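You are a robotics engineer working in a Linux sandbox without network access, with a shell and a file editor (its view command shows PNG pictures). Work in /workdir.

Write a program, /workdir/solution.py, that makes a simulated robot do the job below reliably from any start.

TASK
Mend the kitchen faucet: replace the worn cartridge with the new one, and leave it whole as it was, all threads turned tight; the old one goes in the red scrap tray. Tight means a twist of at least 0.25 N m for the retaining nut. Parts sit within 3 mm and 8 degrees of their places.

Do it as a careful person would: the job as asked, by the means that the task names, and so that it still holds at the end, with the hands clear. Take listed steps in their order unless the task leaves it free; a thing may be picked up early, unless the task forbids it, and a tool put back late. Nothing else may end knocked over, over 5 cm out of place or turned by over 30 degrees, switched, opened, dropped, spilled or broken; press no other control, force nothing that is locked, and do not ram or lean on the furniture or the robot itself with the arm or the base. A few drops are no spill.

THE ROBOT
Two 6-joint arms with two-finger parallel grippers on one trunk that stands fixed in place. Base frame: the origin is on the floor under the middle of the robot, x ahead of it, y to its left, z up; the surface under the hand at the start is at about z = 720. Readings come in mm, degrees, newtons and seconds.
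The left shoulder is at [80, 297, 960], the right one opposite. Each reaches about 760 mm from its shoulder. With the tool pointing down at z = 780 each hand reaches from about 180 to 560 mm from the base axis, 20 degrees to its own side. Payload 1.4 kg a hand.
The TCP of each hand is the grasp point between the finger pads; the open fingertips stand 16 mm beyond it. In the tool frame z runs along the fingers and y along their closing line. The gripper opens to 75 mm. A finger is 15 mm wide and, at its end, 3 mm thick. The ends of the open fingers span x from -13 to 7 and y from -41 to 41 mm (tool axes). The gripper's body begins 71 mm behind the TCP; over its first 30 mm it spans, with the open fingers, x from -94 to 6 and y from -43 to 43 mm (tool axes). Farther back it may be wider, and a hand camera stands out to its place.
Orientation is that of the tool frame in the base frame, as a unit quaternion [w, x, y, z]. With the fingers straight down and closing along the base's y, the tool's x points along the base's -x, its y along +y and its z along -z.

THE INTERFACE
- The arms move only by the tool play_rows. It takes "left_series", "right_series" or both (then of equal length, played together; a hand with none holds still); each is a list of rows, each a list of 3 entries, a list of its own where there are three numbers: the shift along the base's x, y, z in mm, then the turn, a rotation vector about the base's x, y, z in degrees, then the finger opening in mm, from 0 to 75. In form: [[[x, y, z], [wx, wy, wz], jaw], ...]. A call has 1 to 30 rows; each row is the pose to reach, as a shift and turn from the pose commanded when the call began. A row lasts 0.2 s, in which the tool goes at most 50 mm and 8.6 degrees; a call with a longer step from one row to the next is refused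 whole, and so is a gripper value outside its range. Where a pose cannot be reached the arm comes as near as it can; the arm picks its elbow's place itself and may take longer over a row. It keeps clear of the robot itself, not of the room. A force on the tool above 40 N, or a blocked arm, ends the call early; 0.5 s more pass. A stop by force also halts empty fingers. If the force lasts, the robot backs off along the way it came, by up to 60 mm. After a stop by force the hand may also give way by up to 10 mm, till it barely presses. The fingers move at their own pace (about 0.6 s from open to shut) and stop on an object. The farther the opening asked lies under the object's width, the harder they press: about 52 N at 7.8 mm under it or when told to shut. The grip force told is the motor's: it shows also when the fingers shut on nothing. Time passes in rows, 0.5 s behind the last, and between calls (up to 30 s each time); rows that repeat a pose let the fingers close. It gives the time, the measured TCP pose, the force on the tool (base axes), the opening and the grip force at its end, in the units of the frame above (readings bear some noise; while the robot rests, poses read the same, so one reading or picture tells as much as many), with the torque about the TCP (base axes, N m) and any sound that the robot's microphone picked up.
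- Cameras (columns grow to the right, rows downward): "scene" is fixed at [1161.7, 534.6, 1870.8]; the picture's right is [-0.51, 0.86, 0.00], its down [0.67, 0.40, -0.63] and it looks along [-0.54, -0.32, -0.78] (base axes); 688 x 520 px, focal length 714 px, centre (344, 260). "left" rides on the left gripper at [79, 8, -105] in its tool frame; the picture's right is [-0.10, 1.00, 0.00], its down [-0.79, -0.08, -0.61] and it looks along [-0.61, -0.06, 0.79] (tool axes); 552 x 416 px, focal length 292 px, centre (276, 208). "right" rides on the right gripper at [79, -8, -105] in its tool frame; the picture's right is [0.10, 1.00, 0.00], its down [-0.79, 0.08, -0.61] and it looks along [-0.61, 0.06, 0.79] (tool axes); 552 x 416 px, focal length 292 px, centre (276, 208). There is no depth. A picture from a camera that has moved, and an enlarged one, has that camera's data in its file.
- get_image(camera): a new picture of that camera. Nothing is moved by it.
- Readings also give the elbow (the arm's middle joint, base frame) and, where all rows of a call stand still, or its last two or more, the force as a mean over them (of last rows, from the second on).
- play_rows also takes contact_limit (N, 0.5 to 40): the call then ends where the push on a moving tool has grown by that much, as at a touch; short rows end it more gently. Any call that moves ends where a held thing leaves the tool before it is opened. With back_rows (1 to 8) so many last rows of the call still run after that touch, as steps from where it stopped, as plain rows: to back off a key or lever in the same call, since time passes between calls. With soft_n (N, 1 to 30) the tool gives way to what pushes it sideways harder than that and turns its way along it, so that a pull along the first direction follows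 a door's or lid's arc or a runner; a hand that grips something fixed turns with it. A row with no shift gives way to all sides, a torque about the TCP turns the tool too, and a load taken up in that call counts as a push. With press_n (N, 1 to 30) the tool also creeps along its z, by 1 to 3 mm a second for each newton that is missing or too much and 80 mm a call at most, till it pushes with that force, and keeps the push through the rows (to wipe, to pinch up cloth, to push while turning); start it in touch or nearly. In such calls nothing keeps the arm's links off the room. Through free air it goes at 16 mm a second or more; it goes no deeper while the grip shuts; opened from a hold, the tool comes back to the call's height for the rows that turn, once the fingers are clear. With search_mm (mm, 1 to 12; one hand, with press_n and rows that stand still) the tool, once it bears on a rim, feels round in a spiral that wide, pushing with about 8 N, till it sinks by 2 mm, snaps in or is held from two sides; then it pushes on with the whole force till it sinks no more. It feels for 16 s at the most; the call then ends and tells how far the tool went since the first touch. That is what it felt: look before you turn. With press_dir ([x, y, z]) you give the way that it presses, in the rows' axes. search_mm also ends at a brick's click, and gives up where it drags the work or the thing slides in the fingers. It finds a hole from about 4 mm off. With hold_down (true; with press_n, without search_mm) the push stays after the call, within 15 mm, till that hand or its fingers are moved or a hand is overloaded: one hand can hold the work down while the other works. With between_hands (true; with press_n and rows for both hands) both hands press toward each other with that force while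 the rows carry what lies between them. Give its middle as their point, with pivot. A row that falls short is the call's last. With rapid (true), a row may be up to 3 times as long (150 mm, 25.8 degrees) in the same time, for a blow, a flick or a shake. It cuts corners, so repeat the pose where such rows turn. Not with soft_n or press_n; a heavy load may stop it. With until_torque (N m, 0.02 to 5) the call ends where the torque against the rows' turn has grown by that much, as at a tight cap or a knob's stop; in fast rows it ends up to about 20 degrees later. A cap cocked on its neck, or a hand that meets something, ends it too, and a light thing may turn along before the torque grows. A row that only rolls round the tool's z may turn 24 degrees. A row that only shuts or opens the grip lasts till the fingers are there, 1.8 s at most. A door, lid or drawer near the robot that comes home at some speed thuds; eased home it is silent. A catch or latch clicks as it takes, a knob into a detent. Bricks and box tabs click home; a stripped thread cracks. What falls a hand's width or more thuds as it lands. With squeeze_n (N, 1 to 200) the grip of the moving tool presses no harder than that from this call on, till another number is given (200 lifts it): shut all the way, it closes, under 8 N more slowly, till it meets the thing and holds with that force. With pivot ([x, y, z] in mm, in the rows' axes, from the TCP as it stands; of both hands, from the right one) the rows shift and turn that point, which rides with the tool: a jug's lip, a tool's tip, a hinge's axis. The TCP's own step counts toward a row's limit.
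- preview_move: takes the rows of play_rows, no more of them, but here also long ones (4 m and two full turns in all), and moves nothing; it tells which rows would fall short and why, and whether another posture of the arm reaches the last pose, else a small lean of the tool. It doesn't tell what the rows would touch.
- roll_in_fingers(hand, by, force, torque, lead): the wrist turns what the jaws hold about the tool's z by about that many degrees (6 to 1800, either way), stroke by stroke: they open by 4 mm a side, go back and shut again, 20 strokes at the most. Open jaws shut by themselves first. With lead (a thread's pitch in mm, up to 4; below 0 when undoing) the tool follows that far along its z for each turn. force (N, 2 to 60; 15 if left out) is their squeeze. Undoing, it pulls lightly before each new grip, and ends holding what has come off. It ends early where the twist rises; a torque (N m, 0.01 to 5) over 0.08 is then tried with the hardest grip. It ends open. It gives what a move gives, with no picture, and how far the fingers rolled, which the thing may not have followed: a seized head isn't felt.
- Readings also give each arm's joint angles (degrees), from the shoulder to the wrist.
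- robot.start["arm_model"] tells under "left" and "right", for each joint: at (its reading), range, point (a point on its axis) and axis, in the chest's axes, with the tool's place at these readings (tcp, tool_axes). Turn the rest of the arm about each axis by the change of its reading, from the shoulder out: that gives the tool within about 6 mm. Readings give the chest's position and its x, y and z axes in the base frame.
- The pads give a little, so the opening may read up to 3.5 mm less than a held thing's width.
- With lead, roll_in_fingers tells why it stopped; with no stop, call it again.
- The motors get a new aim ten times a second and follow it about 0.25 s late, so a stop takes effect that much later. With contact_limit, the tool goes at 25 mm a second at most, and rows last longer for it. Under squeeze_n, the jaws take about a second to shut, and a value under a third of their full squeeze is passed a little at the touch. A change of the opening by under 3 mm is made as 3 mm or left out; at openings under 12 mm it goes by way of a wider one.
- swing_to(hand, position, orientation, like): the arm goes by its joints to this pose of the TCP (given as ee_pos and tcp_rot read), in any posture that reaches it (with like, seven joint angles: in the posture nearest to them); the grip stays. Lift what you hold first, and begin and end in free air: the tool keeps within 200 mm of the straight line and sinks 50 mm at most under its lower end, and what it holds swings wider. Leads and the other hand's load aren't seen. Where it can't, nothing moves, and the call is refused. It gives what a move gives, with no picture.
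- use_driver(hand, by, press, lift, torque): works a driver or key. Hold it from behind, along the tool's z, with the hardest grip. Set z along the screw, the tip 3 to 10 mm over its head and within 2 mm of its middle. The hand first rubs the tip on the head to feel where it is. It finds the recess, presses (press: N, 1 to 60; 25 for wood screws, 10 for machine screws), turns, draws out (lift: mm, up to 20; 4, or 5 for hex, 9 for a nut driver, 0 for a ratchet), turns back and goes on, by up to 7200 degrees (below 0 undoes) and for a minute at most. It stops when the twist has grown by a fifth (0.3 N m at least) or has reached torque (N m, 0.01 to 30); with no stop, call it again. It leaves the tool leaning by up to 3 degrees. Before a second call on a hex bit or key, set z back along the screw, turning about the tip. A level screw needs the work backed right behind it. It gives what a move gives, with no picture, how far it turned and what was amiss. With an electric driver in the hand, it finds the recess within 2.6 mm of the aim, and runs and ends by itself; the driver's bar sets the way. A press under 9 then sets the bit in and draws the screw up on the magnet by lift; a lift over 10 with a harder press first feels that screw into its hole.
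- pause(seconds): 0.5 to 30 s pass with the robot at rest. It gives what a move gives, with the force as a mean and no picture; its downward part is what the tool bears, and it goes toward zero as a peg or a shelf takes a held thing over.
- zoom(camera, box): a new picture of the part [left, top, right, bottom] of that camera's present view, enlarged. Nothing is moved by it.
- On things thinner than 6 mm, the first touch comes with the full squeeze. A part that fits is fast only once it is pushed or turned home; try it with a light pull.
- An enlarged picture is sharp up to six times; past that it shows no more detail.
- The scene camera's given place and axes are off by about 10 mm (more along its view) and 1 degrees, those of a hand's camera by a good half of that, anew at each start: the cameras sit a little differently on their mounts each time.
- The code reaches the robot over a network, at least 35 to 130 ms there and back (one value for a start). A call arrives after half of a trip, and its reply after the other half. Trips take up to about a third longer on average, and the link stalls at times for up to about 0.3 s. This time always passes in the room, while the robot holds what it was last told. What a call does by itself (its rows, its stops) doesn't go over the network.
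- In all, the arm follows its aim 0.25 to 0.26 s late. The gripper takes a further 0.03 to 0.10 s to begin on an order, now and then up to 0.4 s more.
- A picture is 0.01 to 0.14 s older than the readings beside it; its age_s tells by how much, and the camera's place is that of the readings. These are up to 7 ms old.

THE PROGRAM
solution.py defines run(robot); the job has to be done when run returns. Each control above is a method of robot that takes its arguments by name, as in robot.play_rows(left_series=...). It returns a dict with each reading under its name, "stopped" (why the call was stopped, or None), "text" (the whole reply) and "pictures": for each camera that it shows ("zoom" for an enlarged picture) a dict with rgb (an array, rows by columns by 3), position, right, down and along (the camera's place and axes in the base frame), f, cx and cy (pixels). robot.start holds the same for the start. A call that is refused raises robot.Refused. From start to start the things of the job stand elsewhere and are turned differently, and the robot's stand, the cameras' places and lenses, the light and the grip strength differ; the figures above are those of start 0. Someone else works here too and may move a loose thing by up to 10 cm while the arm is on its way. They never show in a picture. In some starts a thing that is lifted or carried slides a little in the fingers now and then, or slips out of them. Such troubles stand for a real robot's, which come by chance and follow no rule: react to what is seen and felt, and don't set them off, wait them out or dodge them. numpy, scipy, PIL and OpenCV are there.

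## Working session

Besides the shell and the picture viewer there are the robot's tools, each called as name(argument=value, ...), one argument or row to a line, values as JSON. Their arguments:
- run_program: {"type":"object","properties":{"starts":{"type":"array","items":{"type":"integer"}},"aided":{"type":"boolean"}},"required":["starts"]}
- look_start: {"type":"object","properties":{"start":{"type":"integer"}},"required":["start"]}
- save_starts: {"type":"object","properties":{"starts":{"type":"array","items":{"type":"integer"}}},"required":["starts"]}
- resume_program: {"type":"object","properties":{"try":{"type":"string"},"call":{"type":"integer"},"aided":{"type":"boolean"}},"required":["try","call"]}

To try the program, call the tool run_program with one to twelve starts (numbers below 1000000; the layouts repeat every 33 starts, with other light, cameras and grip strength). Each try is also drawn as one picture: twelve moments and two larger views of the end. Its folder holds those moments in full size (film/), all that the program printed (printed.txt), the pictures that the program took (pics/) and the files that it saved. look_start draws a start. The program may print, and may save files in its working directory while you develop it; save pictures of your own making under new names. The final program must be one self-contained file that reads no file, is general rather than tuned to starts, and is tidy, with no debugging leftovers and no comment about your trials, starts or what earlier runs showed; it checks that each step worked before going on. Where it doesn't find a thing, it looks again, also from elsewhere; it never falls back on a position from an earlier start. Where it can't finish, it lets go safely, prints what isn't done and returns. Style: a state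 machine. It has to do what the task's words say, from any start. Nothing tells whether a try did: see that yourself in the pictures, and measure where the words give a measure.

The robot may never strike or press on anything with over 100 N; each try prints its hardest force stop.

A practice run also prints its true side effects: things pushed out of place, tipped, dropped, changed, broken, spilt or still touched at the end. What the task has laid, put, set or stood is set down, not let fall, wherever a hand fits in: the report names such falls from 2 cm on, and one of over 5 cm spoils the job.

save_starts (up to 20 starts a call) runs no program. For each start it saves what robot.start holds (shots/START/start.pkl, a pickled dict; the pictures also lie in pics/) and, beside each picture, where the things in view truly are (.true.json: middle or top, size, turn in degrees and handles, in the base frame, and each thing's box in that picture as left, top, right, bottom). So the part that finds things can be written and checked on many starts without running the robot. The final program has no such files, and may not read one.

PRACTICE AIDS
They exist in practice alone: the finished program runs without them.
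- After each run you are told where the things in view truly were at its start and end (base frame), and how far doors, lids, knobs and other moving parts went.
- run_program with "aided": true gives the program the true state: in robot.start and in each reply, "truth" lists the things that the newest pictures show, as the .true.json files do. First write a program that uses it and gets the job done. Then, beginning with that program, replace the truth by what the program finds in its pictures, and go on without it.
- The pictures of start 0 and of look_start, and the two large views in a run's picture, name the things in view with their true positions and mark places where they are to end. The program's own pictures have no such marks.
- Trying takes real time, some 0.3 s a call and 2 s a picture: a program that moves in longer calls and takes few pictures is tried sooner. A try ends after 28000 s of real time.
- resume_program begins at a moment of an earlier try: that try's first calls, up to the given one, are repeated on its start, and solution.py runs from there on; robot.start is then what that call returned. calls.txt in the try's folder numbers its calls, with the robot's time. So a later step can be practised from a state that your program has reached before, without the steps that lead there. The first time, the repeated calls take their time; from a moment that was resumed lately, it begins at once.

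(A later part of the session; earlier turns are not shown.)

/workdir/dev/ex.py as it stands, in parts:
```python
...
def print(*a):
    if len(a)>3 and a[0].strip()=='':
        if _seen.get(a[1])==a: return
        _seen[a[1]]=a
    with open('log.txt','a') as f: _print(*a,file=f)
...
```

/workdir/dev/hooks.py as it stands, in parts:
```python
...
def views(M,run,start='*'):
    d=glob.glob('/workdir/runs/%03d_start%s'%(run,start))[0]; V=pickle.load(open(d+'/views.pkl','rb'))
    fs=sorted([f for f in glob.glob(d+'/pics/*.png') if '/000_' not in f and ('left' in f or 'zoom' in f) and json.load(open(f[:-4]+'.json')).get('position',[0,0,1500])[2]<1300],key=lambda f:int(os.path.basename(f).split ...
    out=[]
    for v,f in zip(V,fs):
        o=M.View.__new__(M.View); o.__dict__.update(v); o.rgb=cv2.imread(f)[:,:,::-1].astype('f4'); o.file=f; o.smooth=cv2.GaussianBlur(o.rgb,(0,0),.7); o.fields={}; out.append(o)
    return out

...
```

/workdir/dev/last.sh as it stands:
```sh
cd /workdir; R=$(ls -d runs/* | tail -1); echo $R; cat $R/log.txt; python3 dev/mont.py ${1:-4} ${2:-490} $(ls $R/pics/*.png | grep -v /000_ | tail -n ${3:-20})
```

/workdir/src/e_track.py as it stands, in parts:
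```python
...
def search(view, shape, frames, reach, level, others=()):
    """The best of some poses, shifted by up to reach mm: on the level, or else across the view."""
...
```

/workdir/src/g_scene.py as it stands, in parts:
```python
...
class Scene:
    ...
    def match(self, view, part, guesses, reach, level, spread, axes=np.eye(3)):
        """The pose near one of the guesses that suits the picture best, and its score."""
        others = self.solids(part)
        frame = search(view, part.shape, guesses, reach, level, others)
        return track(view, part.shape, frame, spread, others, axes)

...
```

```bash
cd /workdir; cat > dev/lg.py <<'E'
"""lg.py run start first last [regex to drop]: compact log."""
import sys,re,glob
d=glob.glob('/workdir/runs/%03d_start%s'%(int(sys.argv[1]),sys.argv[2]))[0]; a,b=int(sys.argv[3]),int(sys.argv[4]); n=0
for l in open(d+'/log.txt'):
    m=re.match(r'\s*(?:#|== |fit@)(\d+)',l); n=int(m.group(1)) if m else n
    if a<=n<=b and not(len(sys.argv)>5 and re.search(sys.argv[5],l)):
        l=re.sub(r'\s+',' ',l).replace('[ ','[').replace(' ]',']').replace('advance/','').replace('look_at/faucet_in ','').replace('. ',' ').replace('.]',']').replace(',','').strip()
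        print(l[:210])
E
python dev/lg.py 21 0 35 135 'group'
```

```text
== 35 PUT_ASIDE lever [cpu 0]
#36 80s put_aside p [120.7 56.6 71.4] [-32.4 30.8 -11.5] e [-3.7 0.8 1.7] F [-1.8 1.2 -0.6] Mz 0.01 gap 34.9
fit@38 set_down/see_held [123.43 49.98 52.8] [110.3 18 0.2] score 0.66 n 199
#39 83s put_aside/set_down p [126.5 55.3 30.9] [-32.2 31.1 -11.7] e [-1.5 0.1 1] F [-3.1 -0.3 0.0] Mz -0.01 gap 34.9
#40 84s set_down/sink p [124.3 55.9 25.6] [-32.5 31.9 -11.6] e [-1.5 0 -1.3] F [3.1 -0.2 0.2] Mz 0.02 gap 34.9
#41 85s set_down/sink p [125.1 55.5 26.6] [-32.6 31.8 -11.6] e [-0.9 -0.3 1.2] F [-0.6 0.1 -0.6] Mz -0.02 gap 34.9
#42 86s set_down/sink p [124.1 55.6 25.2] [-32.6 31.6 -11.6] e [-1.8 -0.3 1.4] F [0.2 0.8 -0.3] Mz 0.02 gap 34.9
#43 87s set_down/sink p [125.2 55.6 23.9] [-32.5 31.5 -11.7] e [-0.9 -0.6 1.6] F [-3.6 0.2 2.3] Mz 0.0 gap 34.9
#44 88s set_down/sink p [125.2 55.9 23.9] [-32.5 31.6 -11.7] e [-0.1 -0.5 3.2] F [-0.2 -0.7 4.2] Mz 0.03 gap 34.9
#45 89s set_down/sink p [125.1 55.6 23.5] [-32.5 31.6 -11.7] e [-0.1 -0.9 4.3] F [0.1 0.1 6.8] Mz 0.01 gap 34.9
== 45 RELEASE lever [cpu 1]
#46 90s let_go/relax p [125.2 55.1 24.3] [-32.4 31.5 -11.8] e [0.1 -0.5 0.8] F [-2.9 -0.1 0.3] Mz 0.01 gap 34.9
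#47 91s let_go/grip p [125.2 54.9 24.4] [-32.4 31.5 -11.8] e [0.1 -0.7 0.9] F [-0.3 -0.9 0.7] Mz 0.0 gap 55.9
#48 93s release p [108.5 79.6 68] [-32.2 31.4 -11.7] e [1.3 -0.5 -1.4] F [2.1 0.0 -0.7] Mz 0.0 gap 55.9
== 48 CHECK lever [cpu 1]
fit@49 check/see [129.19 48.5 6.51] [109.2 18.9 -0.2] score 0.72 n 236
== 49 NEXT_STEP lever [cpu 2]
== 49 TAKE dome [cpu 2]
#50 96s take p [-13.4 1.9 161.6] [-20.1 11.9 -0.1] e [-1.5 -2.5 0] F [0.9 -0.3 0.1] Mz -0.04 gap 74.9
fit@51 take/see [0.24 0 73.85] [90 -0.1 0.3] score 0.79 n 202
#52 100s take p [-1.6 -0.5 111.4] [-19.8 11.8 -0.3] e [-0 -1.1 -0.1] F [0.6 0.1 0.9] Mz -0.01 gap 74.9
fit@53 take/see [-0.35 0.14 73.66] [90 0 0.1] score 0.77 n 200
#54 102s take/settle p [-1 0.2 108.1] [-20.1 11.9 -0] e [0.5 -1.5 0.6] F [-1.9 0.8 -0.3] Mz 0.01 gap 74.9
#55 104s grip/grip p [-0.3 0.6 108.5] [-20.1 12 0.1] e [1.2 -1.1 1] F [1.6 -0.8 3.1] Mz 0.04 gap 54.9
== 55 LIFT dome [cpu 4]
fit@56 lift/see_held [-0.14 0.05 73.7] [90 0.1 0.1] score 0.76 n 186
#57 110s lift p [-1 0.7 183.5] [-20.1 11.7 0.1] e [0.5 -0.9 -2] F [-0.4 -0.2 -1.1] Mz 0.03 gap 54.9 heard: pop
fit@58 lift/see_held [-1.09 0.83 149.13] [89.9 0 0.5] score 0.81 n 205
== 58 PUT_ASIDE dome [cpu 6]
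#59 114s put_aside p [-146.4 131.6 82.1] [-20.1 11.9 0.5] e [-1.9 3.4 2.2] F [0.8 -0.6 0.9] Mz 0.02 gap 54.9
fit@61 set_down/see_held [-146.22 131.33 47.54] [90 -0.3 -0.1] score 0.83 n 210
#62 117s put_aside/set_down p [-144.5 123.9 39.6] [-20.4 11.7 0] e [-1.9 -1.2 -0.1] F [-1.9 0.1 0.5] Mz 0.02 gap 54.9
#63 118s set_down/sink p [-144.1 128.2 36.9] [-19.7 11.6 0.1] e [-1.5 -1.4 0.2] F [-1.2 -1.4 -0.7] Mz 0.02 gap 54.9
#64 119s set_down/sink p [-143.7 129 35.4] [-19.9 12.2 0.3] e [-0.7 -0.8 0.2] F [0.8 0.1 -0.2] Mz -0.02 gap 54.9
#65 120s set_down/sink p [-144.5 129 34.2] [-20.2 12.1 0.3] e [-0.6 -0.1 0.5] F [-1.3 0.0 4.6] Mz 0.02 gap 54.9
#66 121s set_down/sink p [-144.5 127.8 33.8] [-20.4 12.1 0.2] e [-0.6 -0.7 1.6] F [0.1 0.5 6.2] Mz -0.04 gap 54.9
#67 122s set_down/sink p [-144.5 128.3 33.1] [-20.3 12.1 0.3] e [-0.6 -0.2 2.4] F [-2.0 1.0 13.4] Mz 0.0 gap 54.9
#68 123s set_down/sink p [-144.3 128.9 32.8] [-20 11.6 0.1] e [-0.3 0.3 3.6] F [-3.6 -0.6 17.0] Mz 0.03 gap 54.9
#69 124s set_down/sink p [-144.4 129.3 32.5] [-20 11.5 0.1] e [-0.3 0.6 4.8] F [-3.8 -0.5 23.3] Mz -0.01 gap 54.9
== 69 RELEASE dome [cpu 6]
#70 125s let_go/relax p [-144 129 33.4] [-20 11.6 0.1] e [0.4 -0.3 0.9] F [-1.4 0.0 8.1] Mz 0.03 gap 54.9
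#71 127s let_go/grip p [-143.9 128.8 34.2] [-20 11.6 0.1] e [0.5 -0.5 1.7] F [-0.3 0.4 0.1] Mz 0.01 gap 74.9
#72 128s release p [-156.5 132.8 84.9] [-19.9 11.5 0.1] e [-1.7 -0.2 -1.5] F [0.1 0.3 -1.1] Mz 0.01 gap 74.9
== 72 CHECK dome [cpu 6]
fit@73 check/see [-143.54 128.98 -0.48] [90.1 -0.4 0.4] score 0.78 n 221
== 73 NEXT_STEP dome [cpu 7]
== 73 TAKE limit ring [cpu 7]
#74 132s take p [-13.2 4.6 179.5] [-20.2 12.1 -0.4] e [-1.2 0.3 0.8] F [-2.1 1.2 -1.2] Mz -0.01 gap 57.9
fit@75 take/see [1.15 -0.44 104.76] [90 0.4 -0.9] score 0.89 n 114
#76 136s take p [-2.2 0.9 128.9] [-20.1 12.8 -0.4] e [-1 0.4 1.3] F [-0.7 -0.6 0.2] Mz -0.01 gap 57.9
fit@77 take/see [0.79 -0.28 105.07] [90 0.3 -0] score 0.75 n 147
#78 138s take/settle p [0.1 -0.1 122.6] [-19.9 12.4 -0.1] e [-0.4 0 -0] F [-0.8 1.2 -0.1] Mz -0.03 gap 57.9
#79 139s take/settle p [0.1 0.2 124.3] [-19.8 12.1 -0.2] e [0.1 -0.1 0.3] F [-1.9 0.7 0.3] Mz 0.0 gap 57.9
#80 140s grip/grip p [-0.4 0.4 124.2] [-19.9 12.1 -0.2] e [-0.3 0.1 0.2] F [0.4 -1.4 2.9] Mz 0.01 gap 36.2
== 80 LIFT limit ring [cpu 9]
fit@81 lift/see_held [0.64 0 104.93] [90 0.4 -0.1] score 0.72 n 112
#82 144s lift p [-0.4 1 168] [-19.7 11.9 -0.2] e [-0.3 0.8 -2.1] F [0.8 0.4 -0.4] Mz -0.01 gap 36.2
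fit@83 lift/see_held [-0.01 0.06 149.23] [89.9 0.4 -0.1] score 0.80 n 158
== 83 PUT_ASIDE limit ring [cpu 10]
#84 149s put_aside p [28.9 145 68.5] [0.1 11.8 0.2] e [-2.1 0.9 4.4] F [-0.1 -0.8 0.0] Mz -0.01 gap 36.2
fit@86 set_down/see_held [29.3 144.82 48.71] [110 -0.1 0.1] score 0.76 n 156
#87 152s put_aside/set_down p [33.1 143.2 23.7] [0 11.7 0.2] e [0.1 -0.1 2] F [0.0 -0.6 0.8] Mz 0.01 gap 36.2
#88 153s set_down/sink p [30.7 144 20] [0 11.6 0.2] e [0 -0.3 1.3] F [0.6 -0.8 -0.5] Mz -0.02 gap 36.2
#89 154s set_down/sink p [30.5 144.3 17.5] [0.4 12 0.1] e [-0.3 -0.1 0.3] F [0.5 -0.4 1.3] Mz 0.01 gap 36.3
#90 155s set_down/sink p [31.6 144 17] [0.4 12 0.1] e [0.4 -0.2 1.3] F [-0.9 1.1 1.2] Mz 0.01 gap 36.3
#91 156s set_down/sink p [31.3 144 16.7] [0.1 12.2 0.1] e [0.8 -0.2 2.5] F [1.2 -0.6 7.7] Mz 0.04 gap 36.3
#92 157s set_down/sink p [31 144.2 16.4] [0.1 12.2 0.1] e [0.5 -0 3.7] F [1.8 -0.5 8.0] Mz 0.0 gap 36.3
== 92 RELEASE limit ring [cpu 11]
#93 158s let_go/relax p [31.3 143.9 17.2] [0.1 12.4 0.1] e [0.3 -0.3 0.8] F [2.4 -0.5 3.0] Mz 0.03 gap 36.3
#94 159s let_go/grip p [31.5 142.3 17.9] [0.2 12.3 -0.6] e [0.5 -1.9 1.5] F [2.3 -1.3 1.6] Mz 0.0 gap 58.2
#95 161s release p [19.2 142.9 69.2] [0.2 12 -0.1] e [-0.2 -1.2 -1] F [1.8 0.0 0.6] Mz -0.02 gap 58.3
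== 95 CHECK limit ring [cpu 11]
fit@96 check/see [32.43 144 -0.51] [110 -0.1 -0.4] score 0.86 n 193
== 96 NEXT_STEP limit ring [cpu 11]
== 96 TAKE nut [cpu 11]
#97 164s take p [-11.5 5.9 158.9] [-29.8 12 0.1] e [-0.5 -0.5 1.4] F [-0.2 -0.5 1.6] Mz 0.03 gap 69.3
fit@98 take/see [0.09 -0 81.16] [104.6 0.2 -0.2] score 0.76 n 287
#99 168s take p [-3 0.7 109.7] [-15.5 12.1 -0.2] e [-1 0 1.9] F [-0.3 0.5 0.5] Mz 0.04 gap 69.3
fit@100 take/see [0 -0.01 81.23] [104.6 0.2 -0.2] score 0.66 n 256
#101 170s take/settle p [-0.9 0.5 104.5] [-15.5 12.2 -0.2] e [-0.5 0.1 2.5] F [0.1 0.7 -0.6] Mz 0.02 gap 69.3
#102 172s grip/grip p [-1.3 0.1 103.7] [-15.3 12.4 -0.3] e [-0.9 -0.3 1.7] F [0.9 -0.5 3.4] Mz -0.05 gap 48.3
== 102 UNSCREW nut [cpu 14]
#103 173s let_go/relax p [-1.2 0.4 103.9] [-15.3 12.4 -0.4] e [0.1 0.3 0.2] F [2.6 -0.8 2.0] Mz 0.07 gap 48.3
#104 174s let_go/grip p [-1.2 0.4 103.8] [-15.3 12.4 -0.4] e [0.1 0.3 0.1] F [-0.3 0.4 -0.1] Mz 0.04 gap 69.3
#105 177s unscrew/regrip p [0.5 0.9 107] [-75 11.9 0.1] e [0.8 -0.4 0.2] F [0.2 0.2 0.7] Mz 0.05 gap 69.3
#106 179s grip/grip p [-1.9 0.8 106] [-75.2 11.8 -0.4] e [-1.6 -0.5 -0.8] F [-2.9 1.8 0.2] Mz 0.01 gap 48.4
#107 184s unscrew p [-2.6 -2.1 106.7] [43.8 11.4 0.3] e [-1.7 -1.2 -0.1] F [0.1 -1.2 -0.8] Mz -0.08 gap 48.4
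#108 186s unscrew p [-2.4 -2 107.7] [44.3 11.4 0.4] e [-1.4 -1.1 -5.1] F [-2.0 0.8 -10.1] Mz -0.06 gap 48.4
#109 187s let_go/relax p [-2.7 -2 106.7] [44.1 11.3 0.3] e [-0.3 0 -1] F [0.8 -0.5 -0.4] Mz -0.02 gap 48.4
#110 188s let_go/grip p [-3.1 -2.2 106.9] [44.1 11.3 0.4] e [-0.7 -0.2 -0.8] F [-0.6 0.3 -0.8] Mz -0.03 gap 69.4
#111 192s unscrew/regrip p [0.9 1.2 108.2] [-74.9 11.8 0.3] e [1.2 -0.1 1.4] F [-0.6 0.3 -0.5] Mz 0.05 gap 69.4
#112 193s regrip/settle p [-1.3 1.5 106.1] [-75.4 11.8 -0.2] e [0.3 0.2 0.7] F [-0.3 -0.3 0.1] Mz -0.01 gap 69.4
#113 195s grip/grip p [-1.9 1.8 106.3] [-75.7 11.9 -0.5] e [-0.3 0.5 0.9] F [2.4 -1.8 1.5] Mz 0.03 gap 48.4
#114 200s unscrew p [-3.1 -2.4 106.7] [43.9 11.4 0.3] e [-2.2 -1.5 -0.1] F [-1.9 0.2 -1.3] Mz -0.04 gap 48.4
#115 202s unscrew p [-2.6 -2.1 108.6] [44.1 11.4 0.2] e [-1.6 -1.2 -4.3] F [-0.8 -0.3 -11.4] Mz -0.06 gap 48.4
#116 203s let_go/relax p [-2.7 -2.1 107.5] [44.1 11.2 0.2] e [-0.1 0 -1.1] F [0.1 -0.5 -3.2] Mz -0.04 gap 48.4
#117 204s let_go/grip p [-2.5 -1.7 108.5] [44.2 11.2 0.2] e [0.1 0.4 -0.1] F [0.6 -0.3 1.3] Mz 0.03 gap 69.4
#118 208s unscrew/regrip p [0.5 1.2 108.8] [-75 11.8 0.3] e [0.8 -0.1 2] F [-1.4 0.2 -0.4] Mz 0.04 gap 69.4
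#119 210s regrip/settle p [-1 1.6 106.6] [-75.6 11.9 -0.1] e [0.2 0.3 1.8] F [1.2 -0.2 0.3] Mz 0.06 gap 69.4
#120 211s grip/grip p [-1.9 1.3 106.1] [-75.5 11.9 -0.5] e [-0.7 -0 1.3] F [-1.7 1.3 -0.4] Mz 0.03 gap 48.4
#121 217s unscrew p [-3 -1.7 106.8] [43.8 11.6 0.2] e [-2 -0.8 0] F [-2.8 -0.4 -2.0] Mz -0.06 gap 48.4
#122 218s unscrew p [-2.7 -2.2 108.3] [44.1 11.5 0.2] e [-1.7 -1.3 -4.5] F [-1.2 1.3 -9.0] Mz -0.04 gap 48.4
#123 219s let_go/relax p [-3 -2.6 107.5] [44.1 11.4 0.2] e [-0.3 -0.4 -0.8] F [0.2 0.2 -3.4] Mz -0.04 gap 48.4
#124 221s let_go/grip p [-3 -2.7 107.5] [44.1 11.3 0.3] e [-0.3 -0.5 -0.8] F [0.4 0.0 0.0] Mz -0.03 gap 69.4
#125 225s unscrew/regrip p [0.3 0.9 108.1] [-74.9 11.8 0.2] e [0.6 -0.4 1.3] F [-1.6 1.2 -0.5] Mz 0.03 gap 69.4
#126 226s grip/grip p [-1.9 0.2 108.1] [-75.1 12 -0.3] e [-1.6 -1.1 1.3] F [2.6 0.5 2.7] Mz 0.04 gap 48.4
#127 232s unscrew p [-1.8 -0.7 108.3] [43.8 11.9 0.1] e [-0.9 0.2 1.5] F [-1.4 -0.2 1.4] Mz -0.04 gap 48.4
#128 234s unscrew p [-1.6 -0.8 109.6] [44.1 11.8 0.1] e [-0.7 0.1 -3.2] F [-4.5 2.0 -7.5] Mz -0.02 gap 48.4
#129 234s let_go/relax p [-1.8 -1 109.1] [44 11.8 0.1] e [-0.2 -0.2 -0.5] F [-1.4 1.1 -2.5] Mz -0.02 gap 48.4
#130 236s let_go/grip p [-1.7 -1.7 109.1] [44 11.8 0.1] e [-0.1 -0.9 -0.5] F [0.4 0.0 -0.6] Mz 0.04 gap 69.4
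#131 240s unscrew/regrip p [0.3 2.3 107.2] [-75.2 11.9 0.2] e [0.6 1 0.5] F [-1.2 0.6 -0.4] Mz 0.0 gap 69.4
#132 242s grip/grip p [-2.1 2.5 106.5] [-75.2 11.7 -0.5] e [-1.8 1.2 -0.3] F [1.8 -0.9 2.2] Mz -0.02 gap 48.4
#133 247s unscrew p [-3 -1.9 107.2] [44 11.5 0.1] e [-2.1 -1 0.4] F [3.0 -2.3 2.1] Mz -0.05 gap 48.4
#134 249s unscrew p [-3 -2.3 108.4] [44.3 11.4 0.2] e [-2 -1.5 -4.4] F [-3.8 1.5 -11.9] Mz -0.01 gap 48.4
#135 250s let_go/relax p [-3.2 -2.7 107.4] [44.3 11.3 0.3] e [-0.2 -0.4 -1] F [-0.4 0.3 -2.1] Mz -0.03 gap 48.4
```

```bash
cd /workdir; python dev/lg.py 21 0 150 176 'group|let_go|regrip|grip/grip';  python dev/lg.py 21 0 176 262 'group|let_go|sink|settle|release'
```

```text
#155 297s unscrew p [-2.4 -1.4 107.1] [43.9 11.5 0.1] e [-1.4 -0.5 0.3] F [0.0 -0.7 -0.2] Mz -0.04 gap 48.3
#156 299s unscrew p [-2.6 -1.6 108.4] [44.1 11.5 0.1] e [-1.6 -0.7 -4.4] F [0.9 -1.2 -6.1] Mz -0.04 gap 48.3
#163 314s unscrew p [-1.9 -1.1 108.5] [44 11.7 0.3] e [-1 -0.2 1.7] F [-3.8 1.6 -0.2] Mz -0.05 gap 48.3
#164 316s unscrew p [-1.4 -0.7 109.8] [44.1 11.7 0.3] e [-0.4 0.1 -3] F [-4.6 1.8 -7.6] Mz -0.04 gap 48.3
#170 332s unscrew p [-1.7 -1.2 107.8] [44.2 11.9 0.1] e [-0.7 -0.3 1] F [-1.4 1.0 -0.6] Mz 0.0 gap 48.3
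#171 333s unscrew p [-2 -0.9 111.3] [44.3 11.7 0.2] e [-1 -0 -1.5] F [-0.2 -0.5 -1.9] Mz -0.01 gap 48.3
== 171 LIFT nut [cpu 15]
fit@172 lift/see_held [-2.64 -3.71 94.53] [-138.1 -0.1 0.6] score 0.41 n 245
fit@172 lift/see_held [-2.38 -3.7 93.38] [-137.4 -1.4 0.9] score 0.45 n 243
fit@172 lift/see_held [-2.27 -2.99 92.69] [-137.8 -0.9 1] score 0.45 n 232
#173 339s lift p [-1.4 -2.8 169.6] [44.4 11.7 -0] e [-0.3 -0.7 -1.3] F [-0.5 0.8 -1.7] Mz -0.03 gap 48.3
fit@174 lift/see_held [-1.58 -2.06 151.53] [-136.9 -1.1 0.6] score 0.52 n 249
fit@174 lift/see_held [0.5 0.28 149.61] [-136.8 0.3 -0.1] score 0.67 n 248
fit@174 lift/see_held [0.52 0.32 149.59] [-136.9 0.4 -0.2] score 0.68 n 248
== 174 PUT_ASIDE nut [cpu 19]
#175 344s put_aside p [-190.5 46 68.6] [51.3 11.2 -0.3] e [3.6 0.2 2.8] F [-0.4 -0.2 -0.1] Mz 0.0 gap 48.3
fit@177 set_down/see_held [-188.84 48.81 48.01] [-129.9 -0.1 -0] score 0.70 n 248
#178 347s put_aside/set_down p [-197.4 44.4 26.1] [51.3 11.2 -0.3] e [0.2 -1 1.1] F [-0.3 -0.3 0.3] Mz 0.0 gap 48.3
== 182 RELEASE nut [cpu 19]
== 185 CHECK nut [cpu 19]
fit@186 check/see [-191.54 47.94 0.54] [-130.2 0.2 -0.2] score 0.69 n 290
== 186 NEXT_STEP nut [cpu 20]
== 186 TAKE nylon ring [cpu 20]
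#187 360s take p [-10.6 4.2 167.3] [-19.6 12.2 -0] e [1.4 -0.1 0.6] F [-0.5 -0.2 0.6] Mz 0.03 gap 59.3
fit@188 take/see [0.79 -0.28 93.05] [90 0.4 -0.5] score 0.86 n 133
#189 363s take p [0 1.9 118.4] [-19.8 12.6 0.1] e [1.4 1.2 2.5] F [-0.2 -0.3 0.9] Mz -0.01 gap 59.3
fit@190 take/see [-0.18 0.09 94.33] [90 0.3 0] score 0.87 n 130
#192 367s grip/grip p [-0.9 0 112.1] [-20.1 11.9 -0.5] e [2 0.6 1.4] F [1.0 0.2 2.5] Mz 0.01 gap 37.2
== 192 LIFT nylon ring [cpu 21]
fit@193 lift/see_held [0.43 -0.56 94.02] [90.1 0.7 -0.4] score 0.86 n 93
#194 371s lift p [-2.3 0.5 166.8] [-20 11.6 -0.5] e [0.4 1.1 -1.6] F [-0.4 0.8 -1.3] Mz 0.01 gap 37.2
fit@195 lift/see_held [-1.38 0.41 149.01] [89.9 0.1 0.7] score 0.80 n 155
== 195 PUT_ASIDE nylon ring [cpu 22]
#196 377s put_aside p [-223.2 -44.1 66] [-119.9 11.7 -0.1] e [-0.2 2.5 2.7] F [0.5 0.1 1.0] Mz -0.01 gap 37.2
fit@198 set_down/see_held [-224.79 -45.31 48.26] [-9.7 -0.2 0.2] score 0.79 n 154
#199 380s put_aside/set_down p [-222.6 -48.1 24.8] [-120.2 11.9 -0.3] e [0.1 0.9 2.3] F [-0.1 0.2 0.7] Mz 0.04 gap 37.2
== 205 RELEASE nylon ring [cpu 23]
== 208 CHECK nylon ring [cpu 23]
fit@209 check/see [-224.41 -48 2.98] [-9.7 0.7 -0.4] score 0.96 n 192
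== 209 NEXT_STEP nylon ring [cpu 23]
== 209 TAKE worn cartridge [cpu 23]
#210 395s take p [-14.6 6.5 170.3] [-20.4 16.1 0.1] e [1.5 0.6 2.6] F [-2.4 0.5 0.1] Mz 0.0 gap 44.3
fit@211 take/see [0.26 -0.46 58.36] [89.5 0.1 0.3] score 0.74 n 224
#212 399s take p [-1.9 1.1 118.7] [-20.3 15.6 -0.3] e [0.5 0.4 1.6] F [-1.3 0.3 -0.6] Mz -0.02 gap 44.3
fit@213 take/see [0.19 -0.35 58.84] [88.6 0.2 -0.2] score 0.66 n 229
#217 404s grip/grip p [-2.1 0.3 113.9] [-21.6 16.6 -0.2] e [0.2 0.8 -1.3] F [-0.4 -0.6 0.7] Mz -0.03 gap 23.0
== 217 LIFT worn cartridge [cpu 25]
fit@218 lift/see_held [-0.16 0.13 59.48] [88.1 0.4 -0.1] score 0.56 n 168
fit@218 lift/see_held [-0.27 0.16 59.52] [88 0.4 -0] score 0.55 n 168
fit@218 lift/see_held [-0.22 0.08 59.53] [87.9 0.5 -0.1] score 0.56 n 168
#219 409s lift p [-2.3 2 152.7] [-21.6 16.4 -0.3] e [-0 1.2 -2.1] F [1.2 -0.9 -1.0] Mz 0.02 gap 23.0
fit@220 lift/see_held [-0.79 0.29 99.29] [88 -0 0.5] score 0.58 n 222
fit@220 lift/see_held [-0.91 0.37 99.51] [89.7 0.1 0.4] score 0.58 n 224
fit@220 lift/see_held [-0.93 0.39 99.52] [90 0.1 0.4] score 0.58 n 224
== 220 SCRAP worn cartridge [cpu 28]
#221 413s find/overlook p [-161.4 -123.3 200.1] [-51.6 0.1 -0.1] e [1.2 -1.5 -1.5] F [-2.5 2.4 -0.6] Mz -0.01 gap 23.0
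fit@222 find/spot [-148.17 -153.44 0.67] [-0.4 -0.1 0] score 0.60 n 132
#223 416s scrap p [-148.1 -152 112.5] [-62.2 16.4 0.3] e [1.1 -0.2 -1.2] F [0.2 -0.1 0.0] Mz -0.01 gap 23.0
fit@224 scrap/see [-151.04 -157.15 0.68] [-3 0.1 -0] score 0.74 n 97
#225 417s scrap p [-151.2 -155.2 108.8] [-62.6 16.4 0.4] e [0.8 0.3 0.1] F [0.3 0.3 0.9] Mz -0.02 gap 23.0
fit@226 set_down/see_held [-150.53 -156.83 55.05] [47.9 -0.4 0] score 0.64 n 223
#227 420s scrap/set_down p [-153.2 -154.3 66.4] [-60.9 16.3 -0.1] e [-0.3 1.1 0.7] F [-1.5 0.1 -0.6] Mz -0.04 gap 23.0
== 233 RELEASE worn cartridge [cpu 29]
== 236 CHECK worn cartridge [cpu 29]
fit@237 check/see [-148.66 -158.29 6.47] [50.7 0.5 -0.3] score 0.79 n 289
== 237 NEXT_STEP worn cartridge [cpu 29]
== 237 TAKE new cartridge [cpu 29]
#238 434s take p [-52.8 128.9 112.3] [-101.3 11.5 0.3] e [0.7 0.7 3.4] F [-0.9 -0.1 0.7] Mz 0.0 gap 44.0
fit@239 take/see [-56.79 114.84 -0.34] [-77.4 -0.1 -0.2] score 0.82 n 256
#240 438s take p [-55.4 118.1 59.3] [-107.6 11.8 -0.3] e [0.5 1 0.9] F [-0.5 0.8 0.7] Mz -0.04 gap 44.0
fit@241 take/see [-57.05 112.77 -0.59] [-81.2 -0.2 -0.2] score 0.63 n 255
#243 441s grip/grip p [-56 114.7 54.1] [-110.8 12.4 0.1] e [0.9 1.5 0.9] F [0.2 -0.5 2.8] Mz 0.03 gap 22.7
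== 243 LIFT new cartridge [cpu 30]
#244 442s lift p [-55.6 114.8 76.5] [-110.9 12.3 -0.1] e [1.2 1.6 -1.7] F [0.0 -0.2 -1.6] Mz -0.01 gap 22.7
fit@245 lift/see_held [-56.67 113.93 21.57] [-80 -0.2 0.1] score 0.65 n 194
== 245 MOUNT new cartridge [cpu 31]
#246 449s mount p [-1.4 -1.6 156.4] [58.8 12.2 -0.3] e [-0.7 -0.8 1] F [-1.5 1.5 -0.3] Mz -0.01 gap 22.7
fit@247 mount/see_held [-1.45 -1.43 101.47] [90.9 0.5 0.2] score 0.69 n 193
#253 456s mount p [-0.1 -0.4 149.5] [58 12.4 -0.2] e [0.1 -0.1 0] F [-0.6 0.4 -0.6] Mz 0.02 gap 22.7
fit@254 mount/see_held [-0.07 -0.85 94.4] [90.3 0 -0] score 0.69 n 193
```

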